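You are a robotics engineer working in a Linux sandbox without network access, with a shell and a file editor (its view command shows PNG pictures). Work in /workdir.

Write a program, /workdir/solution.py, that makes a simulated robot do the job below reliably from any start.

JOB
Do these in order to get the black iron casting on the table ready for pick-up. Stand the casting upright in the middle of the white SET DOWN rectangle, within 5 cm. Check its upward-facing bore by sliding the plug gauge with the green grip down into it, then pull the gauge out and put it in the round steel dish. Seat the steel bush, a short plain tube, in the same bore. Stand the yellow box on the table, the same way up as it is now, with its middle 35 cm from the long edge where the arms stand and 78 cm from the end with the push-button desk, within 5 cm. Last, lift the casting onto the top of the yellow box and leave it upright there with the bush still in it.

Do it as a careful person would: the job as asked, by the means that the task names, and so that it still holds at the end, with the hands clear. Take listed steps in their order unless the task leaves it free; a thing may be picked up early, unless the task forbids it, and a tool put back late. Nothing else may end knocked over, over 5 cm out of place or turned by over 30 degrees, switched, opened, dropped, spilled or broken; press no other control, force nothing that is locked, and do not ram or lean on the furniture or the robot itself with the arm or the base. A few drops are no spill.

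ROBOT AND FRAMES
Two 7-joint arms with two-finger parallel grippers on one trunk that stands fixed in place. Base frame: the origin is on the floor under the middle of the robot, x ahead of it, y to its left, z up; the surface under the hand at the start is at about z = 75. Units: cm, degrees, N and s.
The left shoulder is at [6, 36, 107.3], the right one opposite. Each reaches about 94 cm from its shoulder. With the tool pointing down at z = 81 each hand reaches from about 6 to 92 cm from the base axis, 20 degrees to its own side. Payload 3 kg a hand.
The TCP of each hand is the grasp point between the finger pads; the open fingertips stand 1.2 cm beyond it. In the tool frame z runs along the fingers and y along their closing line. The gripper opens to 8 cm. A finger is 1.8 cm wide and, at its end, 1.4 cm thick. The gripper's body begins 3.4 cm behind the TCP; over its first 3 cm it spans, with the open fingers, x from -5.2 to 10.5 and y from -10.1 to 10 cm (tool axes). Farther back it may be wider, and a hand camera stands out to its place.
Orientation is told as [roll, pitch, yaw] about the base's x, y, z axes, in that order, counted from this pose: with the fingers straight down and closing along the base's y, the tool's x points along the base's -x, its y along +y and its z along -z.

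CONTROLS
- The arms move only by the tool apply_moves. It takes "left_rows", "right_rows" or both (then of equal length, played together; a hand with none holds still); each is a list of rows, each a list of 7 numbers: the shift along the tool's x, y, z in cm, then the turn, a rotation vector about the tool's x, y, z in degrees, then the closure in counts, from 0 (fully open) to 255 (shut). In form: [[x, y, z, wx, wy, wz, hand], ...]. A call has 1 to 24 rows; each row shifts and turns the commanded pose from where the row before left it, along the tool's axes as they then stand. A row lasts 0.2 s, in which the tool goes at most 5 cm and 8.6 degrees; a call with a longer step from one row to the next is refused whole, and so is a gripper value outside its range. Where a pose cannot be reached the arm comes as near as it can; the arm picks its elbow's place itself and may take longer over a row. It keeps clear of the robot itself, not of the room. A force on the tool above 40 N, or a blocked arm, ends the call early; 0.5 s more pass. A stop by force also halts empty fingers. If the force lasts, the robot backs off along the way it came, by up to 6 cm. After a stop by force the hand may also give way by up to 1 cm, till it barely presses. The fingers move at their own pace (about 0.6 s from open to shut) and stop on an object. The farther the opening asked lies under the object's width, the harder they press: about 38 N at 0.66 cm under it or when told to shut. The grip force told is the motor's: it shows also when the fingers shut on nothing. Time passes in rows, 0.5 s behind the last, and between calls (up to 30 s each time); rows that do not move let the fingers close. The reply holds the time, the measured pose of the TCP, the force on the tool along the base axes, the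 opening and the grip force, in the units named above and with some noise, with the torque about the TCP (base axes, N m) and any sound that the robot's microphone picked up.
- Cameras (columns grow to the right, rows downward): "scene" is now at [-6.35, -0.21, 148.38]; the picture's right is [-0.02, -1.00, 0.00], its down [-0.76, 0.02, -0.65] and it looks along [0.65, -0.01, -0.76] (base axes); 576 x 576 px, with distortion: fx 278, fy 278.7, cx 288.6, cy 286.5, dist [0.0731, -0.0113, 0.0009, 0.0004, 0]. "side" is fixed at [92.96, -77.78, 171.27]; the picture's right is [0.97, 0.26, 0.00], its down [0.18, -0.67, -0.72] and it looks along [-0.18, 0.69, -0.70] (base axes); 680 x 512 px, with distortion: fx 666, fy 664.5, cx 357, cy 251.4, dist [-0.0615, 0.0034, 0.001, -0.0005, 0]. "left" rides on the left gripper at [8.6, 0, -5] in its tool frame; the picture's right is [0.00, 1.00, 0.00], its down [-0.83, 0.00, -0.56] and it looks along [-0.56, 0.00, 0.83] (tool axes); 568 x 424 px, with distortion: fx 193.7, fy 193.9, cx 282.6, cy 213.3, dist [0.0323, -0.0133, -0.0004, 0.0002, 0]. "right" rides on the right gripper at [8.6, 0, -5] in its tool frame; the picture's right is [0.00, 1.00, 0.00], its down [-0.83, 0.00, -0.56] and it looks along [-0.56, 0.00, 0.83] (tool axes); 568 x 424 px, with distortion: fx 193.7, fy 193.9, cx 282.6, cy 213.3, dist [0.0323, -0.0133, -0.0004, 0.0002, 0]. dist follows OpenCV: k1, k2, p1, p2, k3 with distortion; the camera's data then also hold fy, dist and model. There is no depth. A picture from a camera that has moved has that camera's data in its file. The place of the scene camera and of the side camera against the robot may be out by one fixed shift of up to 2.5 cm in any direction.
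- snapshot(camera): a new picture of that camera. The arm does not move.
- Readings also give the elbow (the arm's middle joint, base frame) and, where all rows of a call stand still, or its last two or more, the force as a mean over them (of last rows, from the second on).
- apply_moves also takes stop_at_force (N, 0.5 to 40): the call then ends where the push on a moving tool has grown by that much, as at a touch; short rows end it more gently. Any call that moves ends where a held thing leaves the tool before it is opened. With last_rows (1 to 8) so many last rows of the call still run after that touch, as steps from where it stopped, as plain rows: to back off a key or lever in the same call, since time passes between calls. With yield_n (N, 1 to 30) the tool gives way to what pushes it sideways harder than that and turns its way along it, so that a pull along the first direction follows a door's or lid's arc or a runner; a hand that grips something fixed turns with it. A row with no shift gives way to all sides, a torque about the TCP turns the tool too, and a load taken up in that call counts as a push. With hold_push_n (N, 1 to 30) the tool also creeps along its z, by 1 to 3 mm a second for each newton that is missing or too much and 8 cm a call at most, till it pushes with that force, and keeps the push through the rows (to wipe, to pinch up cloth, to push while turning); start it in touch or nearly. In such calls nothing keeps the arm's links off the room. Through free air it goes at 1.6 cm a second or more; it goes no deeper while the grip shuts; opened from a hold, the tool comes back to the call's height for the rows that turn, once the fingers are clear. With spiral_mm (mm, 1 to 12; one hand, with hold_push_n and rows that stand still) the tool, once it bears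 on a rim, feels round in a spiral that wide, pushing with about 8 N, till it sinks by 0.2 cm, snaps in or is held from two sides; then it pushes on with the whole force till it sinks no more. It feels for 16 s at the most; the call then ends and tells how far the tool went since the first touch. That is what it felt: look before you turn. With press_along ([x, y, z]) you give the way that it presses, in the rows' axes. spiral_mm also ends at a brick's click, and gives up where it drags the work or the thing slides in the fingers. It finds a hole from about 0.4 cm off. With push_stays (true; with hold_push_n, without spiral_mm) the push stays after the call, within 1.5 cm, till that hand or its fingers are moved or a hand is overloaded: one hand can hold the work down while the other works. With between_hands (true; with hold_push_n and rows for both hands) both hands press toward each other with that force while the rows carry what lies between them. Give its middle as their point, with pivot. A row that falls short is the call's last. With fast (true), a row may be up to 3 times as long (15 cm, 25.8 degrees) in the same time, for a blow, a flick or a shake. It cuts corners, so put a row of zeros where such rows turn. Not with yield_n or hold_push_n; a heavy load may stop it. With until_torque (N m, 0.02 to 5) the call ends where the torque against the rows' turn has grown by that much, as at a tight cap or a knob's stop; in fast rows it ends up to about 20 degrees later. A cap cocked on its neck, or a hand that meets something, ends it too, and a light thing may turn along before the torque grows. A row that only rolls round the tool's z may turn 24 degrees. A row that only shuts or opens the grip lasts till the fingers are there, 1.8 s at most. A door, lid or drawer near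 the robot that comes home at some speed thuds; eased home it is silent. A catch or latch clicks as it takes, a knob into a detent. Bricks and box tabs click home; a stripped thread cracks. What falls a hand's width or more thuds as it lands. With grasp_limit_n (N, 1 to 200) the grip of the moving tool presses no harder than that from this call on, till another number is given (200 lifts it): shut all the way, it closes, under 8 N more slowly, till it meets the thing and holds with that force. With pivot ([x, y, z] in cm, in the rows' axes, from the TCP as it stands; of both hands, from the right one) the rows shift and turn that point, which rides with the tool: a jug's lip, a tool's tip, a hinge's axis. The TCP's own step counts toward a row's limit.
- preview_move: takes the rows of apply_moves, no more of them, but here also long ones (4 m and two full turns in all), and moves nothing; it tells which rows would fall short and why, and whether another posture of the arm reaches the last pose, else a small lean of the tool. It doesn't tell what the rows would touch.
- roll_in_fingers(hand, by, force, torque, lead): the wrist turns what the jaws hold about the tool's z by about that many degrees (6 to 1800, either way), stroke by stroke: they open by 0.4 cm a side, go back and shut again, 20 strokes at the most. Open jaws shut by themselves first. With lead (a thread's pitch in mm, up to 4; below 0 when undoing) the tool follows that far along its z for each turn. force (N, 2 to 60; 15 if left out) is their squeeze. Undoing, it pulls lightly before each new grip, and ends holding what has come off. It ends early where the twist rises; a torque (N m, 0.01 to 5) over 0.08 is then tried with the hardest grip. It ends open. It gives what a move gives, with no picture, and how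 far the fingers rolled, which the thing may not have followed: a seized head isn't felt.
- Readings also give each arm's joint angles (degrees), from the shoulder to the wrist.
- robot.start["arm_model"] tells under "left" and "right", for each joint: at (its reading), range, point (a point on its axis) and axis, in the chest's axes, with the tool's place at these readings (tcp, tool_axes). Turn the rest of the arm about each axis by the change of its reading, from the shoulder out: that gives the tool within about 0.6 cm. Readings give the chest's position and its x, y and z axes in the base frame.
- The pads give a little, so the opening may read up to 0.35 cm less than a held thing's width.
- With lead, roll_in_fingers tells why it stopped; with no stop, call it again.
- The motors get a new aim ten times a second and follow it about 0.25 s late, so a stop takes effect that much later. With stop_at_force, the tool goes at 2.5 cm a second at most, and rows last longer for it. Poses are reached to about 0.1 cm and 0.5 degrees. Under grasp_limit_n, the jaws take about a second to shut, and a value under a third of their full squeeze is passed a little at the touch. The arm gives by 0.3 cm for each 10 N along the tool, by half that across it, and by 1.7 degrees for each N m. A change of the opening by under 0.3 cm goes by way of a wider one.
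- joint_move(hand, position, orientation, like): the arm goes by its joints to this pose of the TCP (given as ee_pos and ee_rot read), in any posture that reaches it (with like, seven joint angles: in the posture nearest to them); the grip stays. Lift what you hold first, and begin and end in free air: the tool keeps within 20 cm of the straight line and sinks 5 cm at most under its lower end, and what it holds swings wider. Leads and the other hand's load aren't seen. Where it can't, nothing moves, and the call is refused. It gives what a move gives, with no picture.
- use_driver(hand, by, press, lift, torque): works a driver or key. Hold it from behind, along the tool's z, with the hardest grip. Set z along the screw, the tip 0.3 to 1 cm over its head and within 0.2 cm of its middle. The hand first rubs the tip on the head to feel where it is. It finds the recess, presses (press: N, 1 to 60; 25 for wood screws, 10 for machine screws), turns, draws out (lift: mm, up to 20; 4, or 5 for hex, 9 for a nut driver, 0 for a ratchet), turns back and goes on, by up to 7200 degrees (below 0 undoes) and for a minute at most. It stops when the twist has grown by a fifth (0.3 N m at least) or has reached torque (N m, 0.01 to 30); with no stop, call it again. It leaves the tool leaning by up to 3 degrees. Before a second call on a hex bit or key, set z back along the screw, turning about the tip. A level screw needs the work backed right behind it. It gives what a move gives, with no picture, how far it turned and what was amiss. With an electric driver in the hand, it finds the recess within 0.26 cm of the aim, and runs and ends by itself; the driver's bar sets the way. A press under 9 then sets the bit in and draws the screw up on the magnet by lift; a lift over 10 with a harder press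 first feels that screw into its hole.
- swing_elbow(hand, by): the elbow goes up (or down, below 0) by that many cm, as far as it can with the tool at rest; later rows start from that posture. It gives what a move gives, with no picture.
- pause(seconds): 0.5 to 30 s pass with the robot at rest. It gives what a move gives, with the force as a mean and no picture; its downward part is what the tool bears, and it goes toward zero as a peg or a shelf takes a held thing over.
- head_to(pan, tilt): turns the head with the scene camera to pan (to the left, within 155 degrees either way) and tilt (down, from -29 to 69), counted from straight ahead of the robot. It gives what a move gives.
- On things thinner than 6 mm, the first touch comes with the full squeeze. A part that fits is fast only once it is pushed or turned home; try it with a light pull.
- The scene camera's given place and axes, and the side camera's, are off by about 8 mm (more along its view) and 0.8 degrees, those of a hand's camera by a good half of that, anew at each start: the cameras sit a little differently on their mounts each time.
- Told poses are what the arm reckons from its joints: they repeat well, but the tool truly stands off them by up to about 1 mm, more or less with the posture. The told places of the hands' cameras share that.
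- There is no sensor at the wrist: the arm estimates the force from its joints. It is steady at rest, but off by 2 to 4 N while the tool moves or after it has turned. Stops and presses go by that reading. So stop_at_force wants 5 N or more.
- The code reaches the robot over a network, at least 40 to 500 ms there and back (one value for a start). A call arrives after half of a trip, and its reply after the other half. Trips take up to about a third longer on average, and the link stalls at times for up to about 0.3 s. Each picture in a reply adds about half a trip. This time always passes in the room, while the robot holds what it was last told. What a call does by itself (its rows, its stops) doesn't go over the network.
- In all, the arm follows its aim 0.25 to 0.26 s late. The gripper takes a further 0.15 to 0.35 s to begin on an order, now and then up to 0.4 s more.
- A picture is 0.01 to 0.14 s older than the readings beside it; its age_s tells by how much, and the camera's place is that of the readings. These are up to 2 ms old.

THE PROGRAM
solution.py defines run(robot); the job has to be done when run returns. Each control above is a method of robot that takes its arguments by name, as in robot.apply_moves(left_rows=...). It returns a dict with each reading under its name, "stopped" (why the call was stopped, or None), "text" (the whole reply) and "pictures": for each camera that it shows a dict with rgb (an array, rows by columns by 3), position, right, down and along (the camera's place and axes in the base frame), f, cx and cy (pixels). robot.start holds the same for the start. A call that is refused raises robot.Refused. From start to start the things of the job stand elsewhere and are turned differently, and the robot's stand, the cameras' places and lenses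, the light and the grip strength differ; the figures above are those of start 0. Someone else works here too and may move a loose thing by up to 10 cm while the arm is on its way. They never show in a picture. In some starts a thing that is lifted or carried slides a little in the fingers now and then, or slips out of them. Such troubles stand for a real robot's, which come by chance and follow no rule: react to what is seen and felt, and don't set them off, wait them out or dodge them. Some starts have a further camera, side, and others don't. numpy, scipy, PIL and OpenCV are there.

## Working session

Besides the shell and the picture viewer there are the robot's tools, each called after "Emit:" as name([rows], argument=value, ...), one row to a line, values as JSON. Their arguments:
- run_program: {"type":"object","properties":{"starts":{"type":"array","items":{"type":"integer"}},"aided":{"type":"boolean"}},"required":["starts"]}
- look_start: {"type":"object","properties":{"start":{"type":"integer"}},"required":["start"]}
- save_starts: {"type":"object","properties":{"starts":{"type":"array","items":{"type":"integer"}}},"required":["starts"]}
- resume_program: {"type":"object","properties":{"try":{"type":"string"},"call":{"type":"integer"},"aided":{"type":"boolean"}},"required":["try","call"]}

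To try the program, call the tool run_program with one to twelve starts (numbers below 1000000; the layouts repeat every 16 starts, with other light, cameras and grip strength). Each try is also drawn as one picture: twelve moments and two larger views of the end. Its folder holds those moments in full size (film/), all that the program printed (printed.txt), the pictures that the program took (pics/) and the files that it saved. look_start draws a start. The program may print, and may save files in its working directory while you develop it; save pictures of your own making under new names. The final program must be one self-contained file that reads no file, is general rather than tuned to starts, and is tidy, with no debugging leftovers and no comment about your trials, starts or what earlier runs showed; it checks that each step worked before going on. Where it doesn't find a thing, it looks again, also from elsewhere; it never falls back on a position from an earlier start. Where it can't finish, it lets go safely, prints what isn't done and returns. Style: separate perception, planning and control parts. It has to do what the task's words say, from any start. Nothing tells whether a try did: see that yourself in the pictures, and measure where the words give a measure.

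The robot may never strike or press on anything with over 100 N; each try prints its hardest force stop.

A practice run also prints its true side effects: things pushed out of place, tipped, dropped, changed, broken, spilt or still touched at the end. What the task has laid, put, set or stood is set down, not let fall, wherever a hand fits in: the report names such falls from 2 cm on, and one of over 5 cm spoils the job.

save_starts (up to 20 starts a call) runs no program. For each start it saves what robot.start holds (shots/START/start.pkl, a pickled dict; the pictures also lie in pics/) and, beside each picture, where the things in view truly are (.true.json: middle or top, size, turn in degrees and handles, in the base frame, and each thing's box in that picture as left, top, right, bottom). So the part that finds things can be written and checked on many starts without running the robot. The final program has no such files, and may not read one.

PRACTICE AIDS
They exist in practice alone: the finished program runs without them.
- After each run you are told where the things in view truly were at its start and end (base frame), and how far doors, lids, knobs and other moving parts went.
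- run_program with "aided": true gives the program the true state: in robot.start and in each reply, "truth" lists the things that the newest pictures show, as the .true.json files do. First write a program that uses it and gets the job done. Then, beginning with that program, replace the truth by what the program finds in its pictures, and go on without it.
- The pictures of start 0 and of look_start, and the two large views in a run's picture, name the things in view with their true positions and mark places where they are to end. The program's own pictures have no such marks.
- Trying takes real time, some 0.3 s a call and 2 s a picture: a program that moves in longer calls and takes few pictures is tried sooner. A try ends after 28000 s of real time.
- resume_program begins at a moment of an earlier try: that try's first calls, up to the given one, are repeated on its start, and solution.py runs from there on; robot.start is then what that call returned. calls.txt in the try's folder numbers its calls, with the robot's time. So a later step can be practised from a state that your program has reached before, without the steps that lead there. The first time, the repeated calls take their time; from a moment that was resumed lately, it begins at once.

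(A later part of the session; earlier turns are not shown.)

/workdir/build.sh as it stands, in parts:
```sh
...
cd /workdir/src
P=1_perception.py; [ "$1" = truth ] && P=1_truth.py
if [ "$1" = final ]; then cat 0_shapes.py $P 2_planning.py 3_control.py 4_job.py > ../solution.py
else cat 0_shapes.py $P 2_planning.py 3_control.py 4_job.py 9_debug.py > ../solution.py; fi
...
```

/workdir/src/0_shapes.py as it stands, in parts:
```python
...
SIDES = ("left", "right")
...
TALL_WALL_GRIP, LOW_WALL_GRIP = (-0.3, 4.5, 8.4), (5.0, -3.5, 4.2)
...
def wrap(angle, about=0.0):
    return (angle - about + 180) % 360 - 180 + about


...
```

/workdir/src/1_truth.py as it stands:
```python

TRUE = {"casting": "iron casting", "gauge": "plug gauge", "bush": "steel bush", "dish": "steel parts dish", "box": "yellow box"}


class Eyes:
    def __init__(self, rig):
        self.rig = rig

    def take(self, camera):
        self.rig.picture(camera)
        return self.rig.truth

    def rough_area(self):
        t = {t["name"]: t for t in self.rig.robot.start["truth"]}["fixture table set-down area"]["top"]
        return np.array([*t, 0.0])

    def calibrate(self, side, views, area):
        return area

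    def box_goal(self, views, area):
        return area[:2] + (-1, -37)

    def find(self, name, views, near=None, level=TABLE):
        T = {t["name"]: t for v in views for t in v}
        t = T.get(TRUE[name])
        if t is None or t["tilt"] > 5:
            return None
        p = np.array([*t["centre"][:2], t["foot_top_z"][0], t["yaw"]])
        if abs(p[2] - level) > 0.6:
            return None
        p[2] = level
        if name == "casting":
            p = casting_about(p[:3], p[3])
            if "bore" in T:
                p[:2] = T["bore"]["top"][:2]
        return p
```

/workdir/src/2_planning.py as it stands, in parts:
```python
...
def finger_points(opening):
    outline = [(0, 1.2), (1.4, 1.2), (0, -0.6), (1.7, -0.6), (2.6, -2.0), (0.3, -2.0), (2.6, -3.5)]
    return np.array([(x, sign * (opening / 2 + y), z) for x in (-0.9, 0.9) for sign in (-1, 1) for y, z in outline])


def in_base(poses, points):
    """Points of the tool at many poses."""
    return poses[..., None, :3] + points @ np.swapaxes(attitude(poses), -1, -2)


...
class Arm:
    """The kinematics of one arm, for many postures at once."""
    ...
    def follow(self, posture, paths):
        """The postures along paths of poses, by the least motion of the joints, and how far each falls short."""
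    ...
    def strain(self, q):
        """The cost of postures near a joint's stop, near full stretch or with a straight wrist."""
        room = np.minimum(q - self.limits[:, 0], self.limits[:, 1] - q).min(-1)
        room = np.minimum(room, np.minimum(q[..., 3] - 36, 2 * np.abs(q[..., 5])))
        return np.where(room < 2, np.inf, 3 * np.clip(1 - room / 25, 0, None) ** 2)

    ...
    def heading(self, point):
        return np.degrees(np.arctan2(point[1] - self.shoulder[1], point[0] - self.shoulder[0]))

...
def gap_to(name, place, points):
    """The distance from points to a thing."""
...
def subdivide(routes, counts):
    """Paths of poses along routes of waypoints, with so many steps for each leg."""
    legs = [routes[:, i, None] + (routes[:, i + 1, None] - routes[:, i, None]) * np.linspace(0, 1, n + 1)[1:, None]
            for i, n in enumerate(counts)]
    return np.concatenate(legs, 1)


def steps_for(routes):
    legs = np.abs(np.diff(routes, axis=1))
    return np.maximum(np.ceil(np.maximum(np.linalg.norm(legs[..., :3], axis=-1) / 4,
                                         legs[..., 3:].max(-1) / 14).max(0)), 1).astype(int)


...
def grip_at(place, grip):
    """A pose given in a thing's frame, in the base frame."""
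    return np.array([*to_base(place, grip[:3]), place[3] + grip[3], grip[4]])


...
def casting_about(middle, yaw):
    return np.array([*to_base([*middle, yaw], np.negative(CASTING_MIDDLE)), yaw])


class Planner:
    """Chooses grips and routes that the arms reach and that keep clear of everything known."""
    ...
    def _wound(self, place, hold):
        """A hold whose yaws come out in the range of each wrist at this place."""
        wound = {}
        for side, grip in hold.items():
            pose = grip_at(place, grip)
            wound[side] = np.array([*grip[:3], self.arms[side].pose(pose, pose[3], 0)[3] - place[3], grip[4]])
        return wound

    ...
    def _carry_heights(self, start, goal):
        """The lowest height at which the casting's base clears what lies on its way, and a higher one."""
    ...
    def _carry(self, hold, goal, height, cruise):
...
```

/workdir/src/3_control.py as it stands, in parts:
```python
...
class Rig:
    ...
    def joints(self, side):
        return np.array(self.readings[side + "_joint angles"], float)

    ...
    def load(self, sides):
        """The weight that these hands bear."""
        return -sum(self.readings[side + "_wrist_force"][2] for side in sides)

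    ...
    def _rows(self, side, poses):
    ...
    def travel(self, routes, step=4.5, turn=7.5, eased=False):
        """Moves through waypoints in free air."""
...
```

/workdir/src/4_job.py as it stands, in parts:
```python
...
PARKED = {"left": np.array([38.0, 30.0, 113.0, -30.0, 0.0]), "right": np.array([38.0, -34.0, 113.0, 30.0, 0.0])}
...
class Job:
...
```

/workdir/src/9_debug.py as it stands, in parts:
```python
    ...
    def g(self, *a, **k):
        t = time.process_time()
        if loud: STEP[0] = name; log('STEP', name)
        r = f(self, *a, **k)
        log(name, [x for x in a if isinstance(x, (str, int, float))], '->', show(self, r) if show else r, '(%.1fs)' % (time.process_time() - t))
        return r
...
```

```bash
cd /workdir; cat > dev/off.py <<'EOF'
"""offline harness for the planner"""
import sys, pickle, json, time, importlib.util, os
import numpy as np
np.set_printoptions(precision=2, suppress=True, linewidth=200)
src = ''.join(open('/workdir/src/' + f).read() for f in ('0_shapes.py', '1_truth.py', '2_planning.py', '3_control.py', '4_job.py'))
import types
S = types.ModuleType('S'); sys.modules['S'] = S; exec(compile(src, 'S', 'exec'), S.__dict__)
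class FakeRig:
    def __init__(s, start):
        s.readings = start; s.q = {h: np.array(start[h + '_joint angles'], float) for h in S.SIDES}
        s.p = {h: np.array([*start[h + '_ee_pos'], start[h + '_ee_rot'][2], 0.]) for h in S.SIDES}
        s.arms = {h: S.Arm(h, start) for h in S.SIDES}
    def pose(s, h): return s.p[h].copy()
    def joints(s, h): return s.q[h].copy()
    def opening(s, h): return 8.0
    def go(s, h, route):
        r = np.array([[s.p[h]] + list(route)])
        q, m = s.arms[h].follow(s.q[h], S.subdivide(r, S.steps_for(r) * 2)); s.q[h] = q[0, -1]; s.p[h] = np.array(route[-1], float)
def truth(n):
    T = {}
    for c in ('scene', 'side', 'left', 'right'):
        f = f'/workdir/shots/{n}/pics/000_{c}.true.json'
        if os.path.exists(f):
            j = json.load(open(f)); j = j if isinstance(j, list) else j['things']
            for t in j: T.setdefault(t['name'], t)
    return T
def setup(n):
    st = pickle.load(open(f'/workdir/shots/{n}/start.pkl', 'rb')); rig = FakeRig(st); T = truth(n)
    places = {'area': np.array([*T['fixture table set-down area']['top'], 0.0])}
    E = S.Eyes(rig)
    for name in S.HEIGHTS: places[name] = E.find(name, [list(T.values())])
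    return rig, places, S.Planner(rig, places)
def why(pl, routes, stages, opening, target=None, pinched=True, without=()):
    routes = {h: np.array([r], float) for h, r in routes.items()}
    counts = np.max([S.steps_for(e) for e in routes.values()], 0); stage = np.repeat(stages, counts); leg = np.repeat(np.arange(len(counts)), counts)
    balls = {}; out = []
    for h, arm in pl.arms.items():
        q = pl.rig.joints(h)[None, None]
        if h in routes:
            path = S.subdivide(routes[h], counts); q, miss = arm.follow(q[0, 0], path); st = arm.strain(q)[0]; st[stage == S.UNCHECKED] = 0
            i = st.argmax(); out.append(f'{h} strain {st[i]:.1f} leg{leg[i]} q{np.round(q[0, i]).astype(int).tolist()} miss {miss.max():.2f}')
            pts = S.in_base(path, np.vstack([S.HAND_POINTS, S.finger_points(opening)]))[0]; c, r = arm.balls(q)
            for name, place in pl.places.items():
                if name in without: continue
                live = stage <= (S.CLOSE if name == target else S.GONE); g = S.gap_to(name, place, pts)
                if pinched and name == target: g[stage == S.CLOSE, len(S.HAND_POINTS):] = 99
                g[~live] = 99; a = (S.gap_to(name, place, c[0, :, :-4]) - r[:-4]); a[~live] = 99
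                if g.min() < 1.2: i, j = np.unravel_index(g.argmin(), g.shape); out.append(f'{h} hand-{name} {g.min():.2f} leg{leg[i]} pt{np.vstack([S.HAND_POINTS, S.finger_points(opening)])[j]}')
                if a.min() < 2: i, j = np.unravel_index(a.argmin(), a.shape); out.append(f'{h} arm-{name} {a.min():.2f} leg{leg[i]} ball{j}')
        balls[h] = arm.balls(q)
    (l, lr), (r, rr) = balls['left'], balls['right']
    b = (np.linalg.norm(l[..., None, :] - r[..., None, :, :], axis=-1) - lr[:, None] - rr)[0]; b[stage == S.UNCHECKED] = 99
    i, j, k = np.unravel_index(b.argmin(), b.shape); out.append(f'between {b.min():.2f} leg{leg[i]} balls {j},{k}')
    return ' | '.join(out)
EOF
cat > dev/o1.py <<'EOF'
from off import *
n = int(sys.argv[1]); rig, places, pl = setup(n)
for h in S.SIDES: rig.go(h, [S.PARKED[h]])
print(places)
start = places['casting']
for tall, low in (S.SIDES, S.SIDES[::-1]):
  for tt, lt in ((28, 22), (30, 28), (42, 28)):
    hold = pl._wound(start, {tall: np.array([*S.TALL_WALL_GRIP, 0, tt]), low: np.array([*S.LOW_WALL_GRIP, 180, lt])})
    c = pl._carry(hold, start, 78, 0)
    print(tall, tt, lt, why(pl, {h: c.routes[h][:7] for h in S.SIDES}, [3, 0, 0, 0, 1, 2], S.WALL_OPENING, 'casting'))
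    left = S.grip_at(start, hold['left'])[3]; middle = places['area'][:3]
    for yaw in (90, 270):
        turn = S.wrap(left + yaw - start[3], pl.arms['left'].heading(middle) - 60) - left
        goal = S.casting_about(middle, start[3] + turn)
        for ht in pl._carry_heights(start, goal):
            c = pl._carry(hold, goal, ht, 0)
            print('     ', yaw, turn, ht, why(pl, c.routes, [3, 0, 0, 0, 1] + [2] * 7, S.WALL_OPENING, 'casting'))
EOF
cd dev; python o1.py 0
```

```text
{'area': array([66., 12., 75.,  0.]), 'casting': array([ 41.4,  -4.7,  75. , -53. ]), 'gauge': array([46.2,  7. , 75. , 77. ]), 'bush': array([ 57.4, -18.4,  75. ,  65. ]), 'dish': array([ 43.7,  25. ,  75. , 170. ]), 'box': array([ 83.9, -29.7,  75. ,  89. ])}
left 28 22 left strain inf leg3 q[42, 8, 7, 143, 40, 1, -44] miss 0.14 | left hand-gauge 0.62 leg4 pt[ 2.5  6.  -3.8] | right strain 0.0 leg1 q[14, -44, -5, 149, -2, 72, -32] miss 0.00 | right hand-casting 0.55 leg4 pt[-2.5 -8.  -3.8] | between -2.36 leg5 balls 7,7
      90 143.00000000000003 88.5 left strain inf leg3 q[42, 8, 7, 143, 40, 1, -44] miss 0.24 | left hand-gauge 0.62 leg4 pt[ 2.5  6.  -3.8] | right strain inf leg8 q[44, 64, -16, 37, 7, 101, -200] miss 23.17 | right hand-casting 0.55 leg4 pt[-2.5 -8.  -3.8] | between -7.68 leg9 balls 6,4
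      270 -36.99999999999997 88.5 left strain inf leg3 q[42, 8, 7, 143, 40, 1, -44] miss 0.20 | left hand-gauge 0.62 leg4 pt[ 2.5  6.  -3.8] | right strain 0.0 leg1 q[14, -44, -5, 149, -2, 72, -32] miss 0.00 | right hand-casting 0.55 leg4 pt[-2.5 -8.  -3.8] | between -2.23 leg5 balls 7,7
left 30 28 left strain inf leg3 q[48, 9, 4, 141, 58, 0, -60] miss 0.15 | left hand-gauge 0.53 leg4 pt[ 2.5  6.  -3.8] | right strain 0.0 leg1 q[19, -43, -8, 150, -1, 68, -41] miss 0.00 | right hand-casting 0.71 leg4 pt[ 2.5 -8.  -3.8] | between -3.72 leg5 balls 7,7
      90 143.00000000000003 88.5 left strain inf leg3 q[48, 9, 4, 141, 58, 0, -60] miss 30.74 | left arm-area 1.32 leg11 ball10 | left hand-gauge 0.53 leg4 pt[ 2.5  6.  -3.8] | right strain inf leg8 q[43, 71, -19, 25, 9, 112, -201] miss 44.30 | right arm-area -3.30 leg9 ball10 | right hand-casting 0.71 leg4 pt[ 2.5 -8.  -3.8] | right arm-gauge -1.74 leg9 ball6 | right arm-dish -3.72 leg10 ball11 | between -9.34 leg8 balls 12,4
      270 -36.99999999999997 88.5 left strain inf leg3 q[48, 9, 4, 141, 58, 0, -60] miss 20.89 | left arm-area -3.64 leg7 ball1 | left hand-gauge 0.53 leg4 pt[ 2.5  6.  -3.8] | right strain 0.0 leg1 q[19, -43, -8, 150, -1, 68, -41] miss 0.00 | right hand-casting 0.71 leg4 pt[ 2.5 -8.  -3.8] | between -3.70 leg5 balls 7,7
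left 42 28 left strain inf leg3 q[167, -23, -118, 149, 26, -26, -42] miss 0.17 | left hand-gauge 0.19 leg4 pt[ 2.5  6.  -3.8] | right strain 0.0 leg1 q[14, -44, -6, 150, -2, 71, -33] miss 0.00 | right hand-casting 0.71 leg4 pt[ 2.5 -8.  -3.8] | between 5.56 leg5 balls 13,14
      90 143.00000000000003 88.5 left strain inf leg3 q[167, -23, -118, 149, 26, -26, -42] miss 33.56 | left hand-gauge 0.19 leg4 pt[ 2.5  6.  -3.8] | right strain inf leg8 q[43, 71, -19, 25, 9, 112, -201] miss 43.92 | right arm-area -3.30 leg9 ball10 | right hand-casting 0.71 leg4 pt[ 2.5 -8.  -3.8] | right arm-gauge -1.46 leg9 ball6 | right arm-dish -3.78 leg10 ball11 | between -8.34 leg8 balls 5,4
      270 -36.99999999999997 88.5 left strain inf leg3 q[167, -23, -118, 149, 26, -26, -42] miss 0.17 | left arm-area -7.00 leg9 ball1 | left hand-gauge 0.19 leg4 pt[ 2.5  6.  -3.8] | right strain 0.0 leg1 q[14, -44, -6, 150, -2, 71, -33] miss 0.00 | right hand-casting 0.71 leg4 pt[ 2.5 -8.  -3.8] | between 5.54 leg9 balls 13,14
right 28 22 left strain 0.0 leg4 q[61, 42, -9, 98, 7, 63, -184] miss 0.00 | left hand-casting 0.55 leg4 pt[-2.5 -8.  -3.8] | right strain 1.0 leg2 q[-48, -18, 98, 124, -11, 61, 108] miss 0.03 | right hand-gauge 0.62 leg4 pt[ 2.5  6.  -3.8] | between -7.53 leg1 balls 7,12
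      90 143.0 88.5 left strain 0.0 leg4 q[61, 42, -9, 98, 7, 63, -184] miss 0.00 | left hand-casting 0.55 leg4 pt[-2.5 -8.  -3.8] | right strain inf leg8 q[-123, -14, 165, 128, 14, 11, -11] miss 0.05 | right hand-gauge 0.62 leg4 pt[ 2.5  6.  -3.8] | between -7.53 leg1 balls 7,12
      270 323.0 88.5 left strain 0.0 leg4 q[61, 42, -9, 98, 7, 63, -184] miss 0.01 | left hand-casting 0.55 leg4 pt[-2.5 -8.  -3.8] | right strain inf leg8 q[22, 67, 31, 30, -15, 112, -150] miss 36.23 | right hand-gauge 0.62 leg4 pt[ 2.5  6.  -3.8] | between -10.73 leg9 balls 3,3
right 30 28 left strain 0.5 leg1 q[59, 39, -12, 51, 6, 119, -183] miss 0.02 | left hand-casting 0.71 leg4 pt[ 2.5 -8.  -3.8] | right strain 0.8 leg2 q[-52, -24, 102, 125, -7, 57, 107] miss 0.01 | right hand-gauge 0.53 leg4 pt[ 2.5  6.  -3.8] | between -8.67 leg1 balls 4,8
      90 143.0 88.5 left strain 0.5 leg1 q[59, 39, -12, 51, 6, 119, -183] miss 0.02 | left hand-casting 0.71 leg4 pt[ 2.5 -8.  -3.8] | right strain inf leg8 q[-128, -14, 171, 129, 11, 7, -10] miss 0.06 | right hand-gauge 0.53 leg4 pt[ 2.5  6.  -3.8] | between -8.67 leg1 balls 4,8
      270 323.0 88.5 left strain 0.5 leg1 q[59, 39, -12, 51, 6, 119, -183] miss 0.04 | left hand-casting 0.71 leg4 pt[ 2.5 -8.  -3.8] | right strain inf leg8 q[26, 73, 25, 12, -14, 126, -154] miss 44.02 | right hand-gauge 0.53 leg4 pt[ 2.5  6.  -3.8] | right arm-dish -1.24 leg11 ball10 | between -8.67 leg1 balls 4,8
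right 42 28 left strain 0.5 leg1 q[59, 39, -12, 51, 6, 119, -183] miss 0.02 | left hand-casting 0.71 leg4 pt[ 2.5 -8.  -3.8] | right strain 0.5 leg4 q[-65, -52, 118, 127, 8, 41, 105] miss 0.00 | right hand-gauge 0.19 leg4 pt[ 2.5  6.  -3.8] | between -10.18 leg1 balls 2,7
      90 143.0 88.5 left strain 0.5 leg1 q[59, 39, -12, 51, 6, 119, -183] miss 0.02 | left hand-casting 0.71 leg4 pt[ 2.5 -8.  -3.8] | right strain inf leg8 q[-133, -17, 166, 129, -50, -12, 45] miss 1.81 | right hand-gauge 0.19 leg4 pt[ 2.5  6.  -3.8] | between -10.18 leg1 balls 2,7
      270 323.0 88.5 left strain 0.5 leg1 q[59, 39, -12, 51, 6, 119, -183] miss 0.04 | left hand-casting 0.71 leg4 pt[ 2.5 -8.  -3.8] | right strain inf leg7 q[-116, -22, 133, 129, -88, -43, 58] miss 68.38 | right arm-area -6.50 leg9 ball4 | right hand-gauge 0.19 leg4 pt[ 2.5  6.  -3.8] | right arm-gauge -4.27 leg10 ball8 | right arm-dish -4.84 leg10 ball12 | right arm-box -6.00 leg8 ball8 | between -10.18 leg1 balls 2,7
```

```bash
cd /workdir/dev; python - <<'EOF'
from off import *
rig, places, pl = setup(0)
for h in S.SIDES: print(h, pl.arms[h].limits.tolist()); print(pl.arms[h].points); print(pl.arms[h].axes)
for n in range(16):
    rig, places, pl = setup(n)
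    print(n, {k: (np.round(v[[0,1,3]]).astype(int).tolist() if v is not None else None) for k, v in places.items()}, rig.q['left'], rig.p['left'][:4], rig.p['right'][:4])
EOF
ls /workdir/dev /workdir/runs; cat /workdir/dev/xlib.py | head -80
```

```text
left [[-164.0, 164.0], [-99.0, 99.0], [-164.0, 164.0], [6.0, 174.0], [-164.0, 164.0], [-33.0, 179.0], [-209.0, 119.0]]
[[  6.    36.01 107.28]
 [  6.    36.01 107.28]
 [  6.06  35.99 138.88]
 [ 13.86  33.3  138.86]
 [ 50.98  20.49 139.73]
 [ 50.98  20.49 139.73]
 [ 59.29  17.61 129.03]]
[[ 0.    0.   -1.  ]
 [ 0.24  0.97  0.  ]
 [-0.    0.   -1.  ]
 [ 0.33  0.95 -0.  ]
 [-0.93  0.32  0.19]
 [ 0.33  0.95 -0.  ]
 [ 0.    0.    1.  ]]
right [[-164.0, 164.0], [-99.0, 99.0], [-164.0, 164.0], [6.0, 174.0], [-164.0, 164.0], [-33.0, 179.0], [-209.0, 119.0]]
[[  6.   -35.99 107.28]
 [  6.   -35.99 107.28]
 [ -7.65 -37.32 135.75]
 [ -0.38 -35.7  139.31]
 [ 38.14 -28.1  138.15]
 [ 38.14 -28.1  138.15]
 [ 46.81 -26.48 127.46]]
[[ 0.    0.    1.  ]
 [-0.1   1.    0.  ]
 [-0.43 -0.04  0.9 ]
 [-0.19  0.98 -0.05]
 [ 0.95  0.18 -0.24]
 [-0.18  0.98  0.  ]
 [ 0.    0.   -1.  ]]
0 {'area': [66, 12, 0], 'casting': [41, -5, -53], 'gauge': [46, 7, 77], 'bush': [57, -18, 65], 'dish': [44, 25, 170], 'box': [84, -30, 89]} [ 14.1   0.1   4.9 100.7   0.   79.1  19.1] [ 59.29  17.6  119.06   0.  ] [ 46.83 -26.47 117.47  -0.1 ]
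1 {'area': [66, 12, 0], 'casting': [54, -20, -111], 'gauge': [45, 12, 77], 'bush': [76, -14, 36], 'dish': [41, 29, -31], 'box': [78, -33, 0]} [ 12.3  -8.3   8.3 104.1   1.2  84.1  20.3] [ 53.98  17.26 123.33  -0.1 ] [ 53.75 -29.33 125.76  -0.2 ]
2 {'area': [66, 12, 0], 'casting': [55, -11, 166], 'gauge': [50, 18, -98], 'bush': [68, -1, -152], 'dish': [46, 31, -124], 'box': [83, -37, 2]} [ 8.5  4.3  6.4 91.  -0.5 84.7 14.8] [ 62.5   21.33 122.18  -0.1 ] [ 46.41 -23.03 126.27  -0.1 ]
3 {'area': [61, 17, 0], 'casting': [50, -31, 81], 'gauge': [47, 8, 87], 'bush': [59, 3, 114], 'dish': [33, 11, -153], 'box': [73, -28, 0]} [22.8  3.9  8.4 86.9 -0.6 89.2 31.1] [ 55.59   6.55 125.25   0.  ] [ 45.94 -31.06 122.08  -0.1 ]
4 {'area': [61, 17, 0], 'casting': [33, -26, 27], 'gauge': [44, 17, -153], 'bush': [72, -6, 110], 'dish': [38, 31, -178], 'box': [72, -29, -1]} [ 17.9  -1.2   5.1 101.3   0.1  80.   22.9] [ 57.18  14.18 119.79  -0.1 ] [ 59.31 -31.06 127.22  -0.1 ]
5 {'area': [61, 22, 0], 'casting': [46, 11, -100], 'gauge': [34, 2, -103], 'bush': [78, 3, 69], 'dish': [32, 26, -91], 'box': [81, -35, 180]} [  3.9  -5.8   4.3 100.8   0.4  84.9   8.1] [ 58.23  28.24 123.72  -0.1 ] [ 45.63 -16.55 127.74  -0.1 ]
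6 {'area': [61, 12, 0], 'casting': [43, -3, -90], 'gauge': [50, 16, -73], 'bush': [68, -4, -22], 'dish': [34, 26, -142], 'box': [73, -27, 0]} [21.8 -8.   5.6 99.4  0.8 88.6 27.4] [ 51.17  11.91 126.35   0.  ] [ 61.7  -32.05 121.47  -0.1 ]
7 {'area': [56, 12, 0], 'casting': [48, -11, 142], 'gauge': [43, 16, -154], 'bush': [61, -10, -88], 'dish': [38, 41, -42], 'box': [68, -28, 0]} [ 17.   -0.3   4.8 103.3   0.   77.   21.8] [ 58.14  15.11 117.62   0.  ] [ 52.94 -31.   120.92   0.  ]
8 {'area': [66, 17, 0], 'casting': [46, -19, -63], 'gauge': [53, 12, 135], 'bush': [71, -8, 40], 'dish': [48, 31, 91], 'box': [84, -37, 91]} [11.7  3.7  5.2 84.6 -0.3 91.7 16.9] [ 60.83  19.58 126.97   0.  ] [ 53.88 -34.41 121.83   0.  ]
9 {'area': [56, 22, 0], 'casting': [40, -4, 178], 'gauge': [46, 20, -179], 'bush': [54, -4, -121], 'dish': [38, 42, -133], 'box': [68, -19, 0]} [ 7.1  6.3  4.9 91.2 -0.5 82.6 12. ] [ 64.37  23.89 120.36  -0.1 ] [ 60.45 -17.43 124.34  -0.1 ]
10 {'area': [61, 22, 0], 'casting': [43, -20, 29], 'gauge': [51, 8, 46], 'bush': [61, -9, 58], 'dish': [40, 27, 42], 'box': [69, -35, 88]} [11.   7.8  5.7 92.9 -0.8 79.3 16.8] [ 64.12  19.03 117.73   0.  ] [ 54.82 -34.57 120.65   0.  ]
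11 {'area': [61, 17, 0], 'casting': [49, -2, -96], 'gauge': [40, 6, 63], 'bush': [76, 1, -154], 'dish': [33, 26, 96], 'box': [73, -27, 0]} [  5.2  -3.3   6.7 104.1   0.4  79.2  11.9] [ 59.26  24.53 119.48   0.  ] [ 61.98 -30.41 125.92   0.  ]
12 {'area': [71, 27, 0], 'casting': [43, -23, 73], 'gauge': [56, 11, -93], 'bush': [71, 9, 75], 'dish': [45, 28, -143], 'box': [83, -29, 0]} [11.4 12.4  5.4 85.6 -1.1 82.1 16.8] [ 66.32  18.64 118.58   0.  ] [ 46.77 -28.   123.94   0.  ]
13 {'area': [61, 27, 0], 'casting': [33, -2, -75], 'gauge': [46, 14, 92], 'bush': [54, -1, 43], 'dish': [36, 31, 38], 'box': [74, -25, -92]} [  5.1 -15.    4.2 111.3   1.1  83.6   9. ] [ 53.05  27.7  123.23  -0.1 ] [ 58.36 -25.66 119.05  -0.1 ]
14 {'area': [61, 17, 0], 'casting': [40, -8, 96], 'gauge': [46, 21, -131], 'bush': [69, -2, -22], 'dish': [35, 41, -135], 'box': [82, -30, -91]} [ 13.9  -4.3   5.1 102.8   0.3  81.5  18.8] [ 56.9   18.33 121.23  -0.1 ] [ 59.4  -27.03 126.76   0.  ]
15 {'area': [61, 22, 0], 'casting': [36, -3, 82], 'gauge': [39, 20, 150], 'bush': [54, -10, -44], 'dish': [37, 34, 121], 'box': [83, -31, 179]} [ 7.2 -7.5  6.1 98.1  0.8 89.3 13.2] [ 55.91  23.63 126.78  -0.1 ] [ 53.77 -19.24 118.86   0.  ]
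/workdir/dev:
cloud.npy
e1.py
e10.py
e2.py
e3.py
e4.py
e5.py
e6.py
e7.py
e8.py
e9.py
geo.py
kin.py
m0.npy
m1.py
m2.py
m3.py
m4.py
mount0.npy
o1.py
off.py
xlib.py

/workdir/runs:
002_start0
003_start0
004_start0
005_start0
006_start7
007_start7
008_start10
008_start12
008_start2
008_start3
008_start4
008_start7
009_start0
010_start0
011_start0
012_start2
012_start5
012_start8
013_start15
014_start0
import pickle
import numpy as np
import cv2
from scipy.spatial.transform import Rotation as Ro
np.set_printoptions(precision=2, suppress=True, linewidth=200)
R0 = np.diag([-1.0, 1.0, -1.0])

def rot(yaw=0, pitch=0, roll=0):
    return Ro.from_euler('xyz', [roll, pitch, yaw], degrees=True).as_matrix() @ R0

class X:
    def __init__(self, robot):
        self.r = robot
        self.last = robot.start
        self.grip = {'left': 0, 'right': 0}
        self.shots = []
        self.truth = {t['name']: t for t in robot.start.get('truth', [])} if not isinstance(robot.start.get('truth'), dict) else {t['name']: t for t in robot.start['truth']['things']}
    def pose(self, h):
        e = self.last[h + '_ee_rot']
        return np.array(self.last[h + '_ee_pos'], float), rot(e[2], e[1], e[0])
    def rows(self, h, p, R, step=4.5, turn=8.0, n=None, start=None):
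        p0, Ra = start if start is not None else self.pose(h)
        p = np.array(p, float)
        w = Ro.from_matrix(Ra.T @ R).as_rotvec()
        if n is None:
            n = int(max(1, np.ceil(np.linalg.norm(p - p0) / step), np.ceil(np.degrees(np.linalg.norm(w)) / turn)))
        out = []
        for i in range(n):
            Ri = Ra @ Ro.from_rotvec(w * i / n).as_matrix()
            out.append([*map(float, Ri.T @ (p - p0) / n), *map(float, np.degrees(w / n)), self.grip[h]])
        return out
    def play(self, h, rows, **kw):
        for i in range(0, len(rows), 24):
            self.last = self.r.apply_moves(**{h + '_rows': rows[i:i + 24]}, **kw)
            if self.last['stopped']:
                print('STOPPED', self.last['stopped'])
                break
        return self.last
    def go(self, h, p, R, step=4.5, turn=8.0, **kw):
        self.play(h, self.rows(h, p, R, step, turn), **kw)
        q, Q = self.pose(h)
        print('go', h, np.array(p, float), 'err', q - p, round(float(np.degrees(Ro.from_matrix(Q.T @ R).magnitude())), 2), 'F', self.last[h + '_wrist_force'], 'T', self.last[h + '_torque'], 'w', self.last[h + '_gripper_width'], self.last[h + '_finger_force'], 'q', self.last[h + '_joint angles'], 't', self.last['clock'], list(self.last.get('pictures', {})))
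        return self.last
    def hand(self, h, g, n=4, **kw):
        self.grip[h] = g
        self.play(h, [[0, 0, 0, 0, 0, 0, g]] * n, **kw)
        print('hand', h, g, 'w', self.last[h + '_gripper_width'], self.last[h + '_finger_force'], 'F', self.last[h + '_wrist_force'], 'T', self.last[h + '_torque'], self.pose(h)[0])
    def snap(self, cam, tag=''):
        got = self.r.snapshot(camera=cam)
        if 'truth' in got: self.last['truth'] = got['truth']
        d = {k: v for k, v in self.last.items() if k != 'pictures'}
        d['keys'] = list(got)
        d['pic'] = got['pictures'][cam]; d['cam'] = cam; d['tag'] = tag
        self.shots.append(d)
        return d
    def tr(self, name):
        t = self.last.get('truth')
        if isinstance(t, dict): t = t['things']
        for o in t or []:
            if o['name'] == name: return o
    def save(self):
        pickle.dump(self.shots, open('shots.pkl', 'wb'))

def frame(x):
    t = x.tr('iron casting'); b = x.tr('bore')
    th = np.radians(t['yaw']); ex = np.array([np.cos(th), np.sin(th), 0]); ey = np.array([-np.sin(th), np.cos(th), 0])
    return np.array([b['top'][0], b['top'][1], 75.0]), ex, ey, t['yaw']

def weigh(x, h, name='iron casting'):
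    r = x.r.pause(seconds=1.0); x.last = r
    x.snap('scene'); t = x.tr(name)
    for k in ([h] if h != 'both' else ['left', 'right']):
        print('   weigh', r[k + '_wrist_force'], r[k + '_torque'], r[k + '_ee_pos'], r[k + '_ee_rot'], r[k + '_gripper_width'], r[k + '_finger_force'], t and (t['centre'], t['yaw'], t['tilt'], t['foot_top_z']))

def rel(x, h, d, n, **kw):
    q, Q = x.pose(h)
    x.play(h, [[*map(float, Q.T @ np.array(d) / n), 0, 0, 0, x.grip[h]]] * n, **kw)
    r = x.last
    extra = [l for l in r['text'].split('\n') if not l.startswith(('left', 'right', 'chest', 'head', 'clock', 'stop'))]
    print('rel', d, n, kw, r[h + '_wrist_force'], r[h + '_ee_pos'], r[h + '_gripper_width'], r['clock'], extra)
```

```bash
cd /workdir; cat dev/e6.py | head -70; grep -h "q \[" runs/009_start0/printed.txt | cut -c1-260 | head -30
```

```text
def run(robot):
    x = X(robot)
    log = []
    for pan, tilt in [(0, 10), (45, 10), (90, 10), (45, 45), (90, 45), (-45, 10), (-90, 10), (-45, 45), (-90, 45), (0, 45)]:
        x.last = robot.head_to(pan=pan, tilt=tilt); x.snap('scene', f'{pan},{tilt}')
    def path(h, p, R):
        rows = x.rows(h, p, R)
        for i in range(0, len(rows), 2):
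            x.play(h, rows[i:i + 2])
            log.append((h, x.last[h + '_joint angles'], x.last[h + '_ee_pos'], x.last[h + '_ee_rot'], x.last[h + '_elbow'], x.last['clock']))
        print(h, p, x.last[h + '_ee_pos'], x.last[h + '_joint angles'], x.last[h + '_elbow'])
    path('right', [45, -35, 115], rot(0))
    for p, yaw, pitch in [([55, 20, 115], -90, 0), ([55, 0, 110], -90, -30), ([45, -10, 100], -90, -30), ([45, -10, 100], -10, -30), ([45, -10, 100], -170, -30), ([65, 15, 100], -90, -30), ([45, 25, 115], -90, 0), ([45, 25, 115], 0, 0), ([45, 25, 115], 90, 0), ([60, 10, 115], 90, 0), ([45, 30, 115], 0, 0)]:
        path('left', p, rot(yaw, pitch)); x.snap('left', str((p, yaw, pitch)))
    for p, yaw, pitch in [([55, -20, 115], 90, 0), ([55, 0, 110], 90, -30), ([45, -10, 100], 90, -30), ([45, -10, 100], 10, -30), ([45, -10, 100], 170, -30), ([65, 10, 100], 90, -30), ([45, -25, 115], 90, 0), ([45, -25, 115], 0, 0), ([45, -25, 115], -90, 0), ([65, -15, 115], -90, 0), ([45, -30, 115], 0, 0)]:
        path('right', p, rot(yaw, pitch)); x.snap('right', str((p, yaw, pitch)))
    x.save()
    pickle.dump((robot.start['arm_model'], log), open('log.pkl', 'wb'))
```

```bash
cd /workdir; cat runs/009_start0/printed.txt | cut -c1-330 | head -60; ls runs/009_start0
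```

```text
right [45, -35, 115] [45.01, -34.94, 115.07] [2.1, -30.6, -0.5, 137.1, -0.2, 73.4, 1.7] [-2.98, -36.4, 138.69]
left [55, 20, 115] [54.97, 19.96, 114.98] [15.8, -8.2, 2.3, 116.2, 0.2, 72.0, -72.2] [9.42, 34.69, 139.79]
left [55, 0, 110] [55.0, -0.0, 110.06] [23.1, 2.3, 8.0, 116.8, 33.9, 49.5, -78.8] [14.19, 31.29, 138.49]
left [45, -10, 100] [45.05, -10.02, 99.91] [31.8, 7.6, 16.6, 127.1, 39.4, 28.0, -74.4] [14.99, 27.7, 137.59]
left [45, -10, 100] [45.05, -10.0, 100.04] [62.1, 7.3, -11.0, 126.9, -39.8, 28.8, 74.1] [13.01, 26.11, 137.59]
left [45, -10, 100] [45.05, -9.97, 100.05] [27.4, 24.9, 17.8, 95.9, 17.0, 78.6, -131.5] [22.99, 24.4, 132.7]
left [65, 15, 100] [64.9, 14.89, 99.91] [10.5, 15.4, 3.2, 112.4, 37.6, 51.3, -99.9] [22.0, 32.6, 135.61]
left [45, 25, 115] [45.07, 25.16, 115.02] [11.5, -28.0, 3.4, 135.0, 1.7, 72.7, -76.2] [-1.51, 37.01, 139.12]
left [45, 25, 115] [45.07, 25.02, 115.05] [-4.5, -29.0, 17.1, 134.4, 8.4, 73.8, 8.3] [-2.19, 32.89, 138.81]
left [45, 25, 115] [44.98, 25.03, 115.03] [-22.9, -33.3, 31.7, 134.1, 17.5, 76.1, 90.0] [-2.9, 27.51, 137.59]
left [60, 10, 115] [59.87, 9.95, 115.0] [-4.3, 7.7, 32.2, 98.5, -4.2, 75.0, 118.6] [17.5, 32.51, 137.7]
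left [45, 30, 115] [45.05, 29.94, 115.03] [-2.3, -30.1, 9.3, 136.3, 4.8, 73.5, 4.1] [-2.68, 34.31, 138.69]
right [55, -20, 115] [54.93, -19.95, 115.01] [20.1, -8.1, -1.8, 116.1, -0.5, 72.2, -71.6] [9.6, -35.01, 139.68]
right [55, 0, 110] [54.98, -0.0, 110.06] [27.1, 2.3, 3.9, 116.7, 33.8, 50.0, -78.8] [14.19, -31.19, 138.52]
right [45, -10, 100] [45.01, -9.88, 99.98] [26.6, -11.8, 2.1, 147.3, 46.3, 38.3, -97.1] [7.29, -35.0, 139.89]
right [45, -10, 100] [45.03, -10.08, 99.94] [-15.7, -24.0, 57.0, 157.0, 21.0, 11.4, 14.3] [-0.51, -27.0, 137.99]
right [45, -10, 100] [44.99, -10.06, 99.94] [31.1, 5.3, -4.4, 121.3, 17.7, 78.8, -151.3] [15.8, -30.81, 137.99]
right [65, 10, 100] [65.1, 9.96, 99.87] [40.2, 32.4, -7.8, 88.5, 39.4, 48.7, -79.7] [24.99, -21.48, 129.6]
right [45, -25, 115] [44.8, -24.99, 115.02] [34.7, -29.4, -15.9, 135.0, -7.7, 73.5, -66.6] [0.18, -42.7, 138.71]
right [45, -25, 115] [45.03, -25.0, 115.08] [16.8, -27.8, -0.9, 134.8, -0.5, 72.8, 16.1] [-1.09, -38.3, 139.08]
right [45, -25, 115] [45.04, -24.95, 114.93] [0.8, -28.3, 12.7, 134.7, 6.1, 73.2, 100.5] [-1.9, -34.3, 138.89]
right [65, -15, 115] [64.9, -14.97, 115.08] [2.8, 12.3, 19.0, 91.4, -4.3, 77.0, 112.4] [20.21, -32.61, 136.51]
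right [45, -30, 115] [45.17, -29.99, 114.86] [3.0, -29.6, 4.8, 136.5, 2.7, 72.8, 6.1] [-2.51, -35.81, 138.8]
calls.txt
film
film.png
log.pkl
pics
printed.txt
shots.pkl
solution.py
```

```bash
cd /workdir; cat > dev/p1.py <<'EOF'

import pickle
np.set_printoptions(precision=2, suppress=True, linewidth=200)
def run(robot):
    job = Job(robot); rig = job.rig; pl = job.planner
    PARK = {"left": np.array([44.0, 28.0, 113.0, -45.0, 0.0]), "right": np.array([44.0, -32.0, 113.0, 45.0, 0.0])}
    rig.travel({h: [PARK[h]] for h in SIDES})
    for h in SIDES:
        print(h, rig.joints(h))
    for like in ([30, -30, -20, 136, -10, 73, -40], [10, -30, 0, 136, 0, 73, -40]):
      for h in SIDES:
        t = rig.readings['clock']
        try:
            rig.readings = robot.joint_move(hand=h, position=[float(v) for v in PARK[h][:3]], orientation=[0, 0, float(PARK[h][3])], like=like)
            print(h, rig.joints(h), rig.readings[h + '_ee_pos'], rig.readings[h + '_ee_rot'], rig.readings[h + '_elbow'], rig.readings['clock'] - t, [l for l in rig.readings['text'].split('\n') if not l.startswith(('left', 'right', 'chest', 'head', 'clock'))])
        except robot.Refused as e:
            print('refused', e)
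    rng = np.random.default_rng(1); out = []
    for i in range(36):
        start = casting_about([rng.uniform(32, 56), rng.uniform(-30, 10), 75], -180 + 10 * i)
        pl.places['casting'] = start
        for tall, low in (SIDES, SIDES[::-1]):
            if (1 if tall == 'left' else -1) * np.sin(np.radians(start[3])) > 0.45: continue
            for tt, lt in ((20, 22), (14, 28), (28, 22), (30, 28), (42, 22), (42, 28)):
                hold = pl._wound(start, {tall: np.array([*TALL_WALL_GRIP, 0, tt]), low: np.array([*LOW_WALL_GRIP, 180, lt])})
                c = pl._carry(hold, start, 80, 0)
                routes = {h: c.routes[h][:7] for h in SIDES}
                rows = {h + '_rows': rig._rows(h, routes[h][1:]) for h in SIDES}
                try: text = robot.preview_move(**rows)['text']
                except robot.Refused as e: text = 'REFUSED ' + str(e)
                out.append((start, tall, tt, lt, routes, text))
    pickle.dump((robot.start, {h: rig.joints(h) for h in SIDES}, out), open('prev.pkl', 'wb'))
EOF
cat src/0_shapes.py src/1_truth.py src/2_planning.py src/3_control.py src/4_job.py dev/p1.py > solution.py
```

```text
(no output)
```

Emit:
run_program(starts=[0], aided=true)

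```text
start 0: the program ran to its end; ended at 93 s after 281 calls; force stops 0; side effects: none; picture: runs/015_start0/film.png
truly, at the start (base frame, cm): iron casting middle [43.8, -7.3, 79.9], turned -53.0 degrees; fixture table set-down area top [66.0, 12.0, 75.0], turned -180.0 degrees; plug gauge middle [46.2, 7.0, 80.2], turned 77.0 degrees; bore top [41.4, -4.7, 76.2], turned -53.0 degrees; steel parts dish middle [43.7, 25.0, 77.1], turned 170.0 degrees; steel bush middle [57.4, -18.4, 77.6], turned 65.0 degrees; yellow box middle [83.9, -29.7, 85.8], turned 89.0 degrees; fixture table top [88.0, -2.0, 75.0], turned -180.0 degrees
truly, at the end (base frame, cm): iron casting middle [43.8, -7.3, 79.9], turned -53.0 degrees; fixture table set-down area top [66.0, 12.0, 75.0], turned -180.0 degrees; plug gauge middle [46.2, 7.0, 80.2], turned 77.0 degrees; bore top [41.4, -4.7, 76.2], turned -53.0 degrees; steel parts dish middle [43.7, 25.0, 77.1], turned 170.0 degrees; steel bush middle [57.4, -18.4, 77.6], turned 65.0 degrees; yellow box middle [83.9, -29.7, 85.8], turned 89.0 degrees; fixture table top [88.0, -2.0, 75.0], turned -180.0 degrees; outer green start button middle [62.5, 43.7, 81.8], slid to -0.0 (shut 0.0, open 0.4); blue reset button middle [68.5, 43.7, 81.8], slid to -0.0 (shut 0.0, open 0.4)
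truly, parts that move: outer green start button slides from 0 (shut) to 4 (open) mm: -0 at the start, -0 to -0 on the way, -0 at the end; blue reset button slides from 0 (shut) to 4 (open) mm: -0 at the start, -0 to -0 on the way, -0 at the end
left [ 15.5 -30.8  -3.1 140.3  -1.6  70.2 -31.6]
right [ 11.8 -31.8  -5.1 140.8  -2.6  70.8 -37. ]
left [ 21.4 -30.9  -8.2 140.1  -4.4  70.5 -28.9] [44.0, 28.0, 112.98] [0.0, -0.1, -44.7] [-2.19, 40.5, 138.6] 1.1999999999999997 []
right [ 25.1 -33.2 -16.3 140.8  -9.1  71.5 -30.9] [43.96, -32.0, 113.01] [0.1, -0.2, 45.2] [-2.69, -42.6, 138.08] 1.4000000000000004 []
left [  5.9 -30.7   5.1 140.    2.9  70.5 -35.3] [43.96, 27.95, 113.02] [0.0, -0.1, -44.7] [-3.11, 36.2, 138.7] 1.5 []
right [  5.7 -31.7   0.2 140.9   0.3  70.8 -39.4] [43.98, -31.99, 113.0] [0.1, -0.1, 45.1] [-3.52, -36.91, 138.5] 1.5999999999999996 []
```

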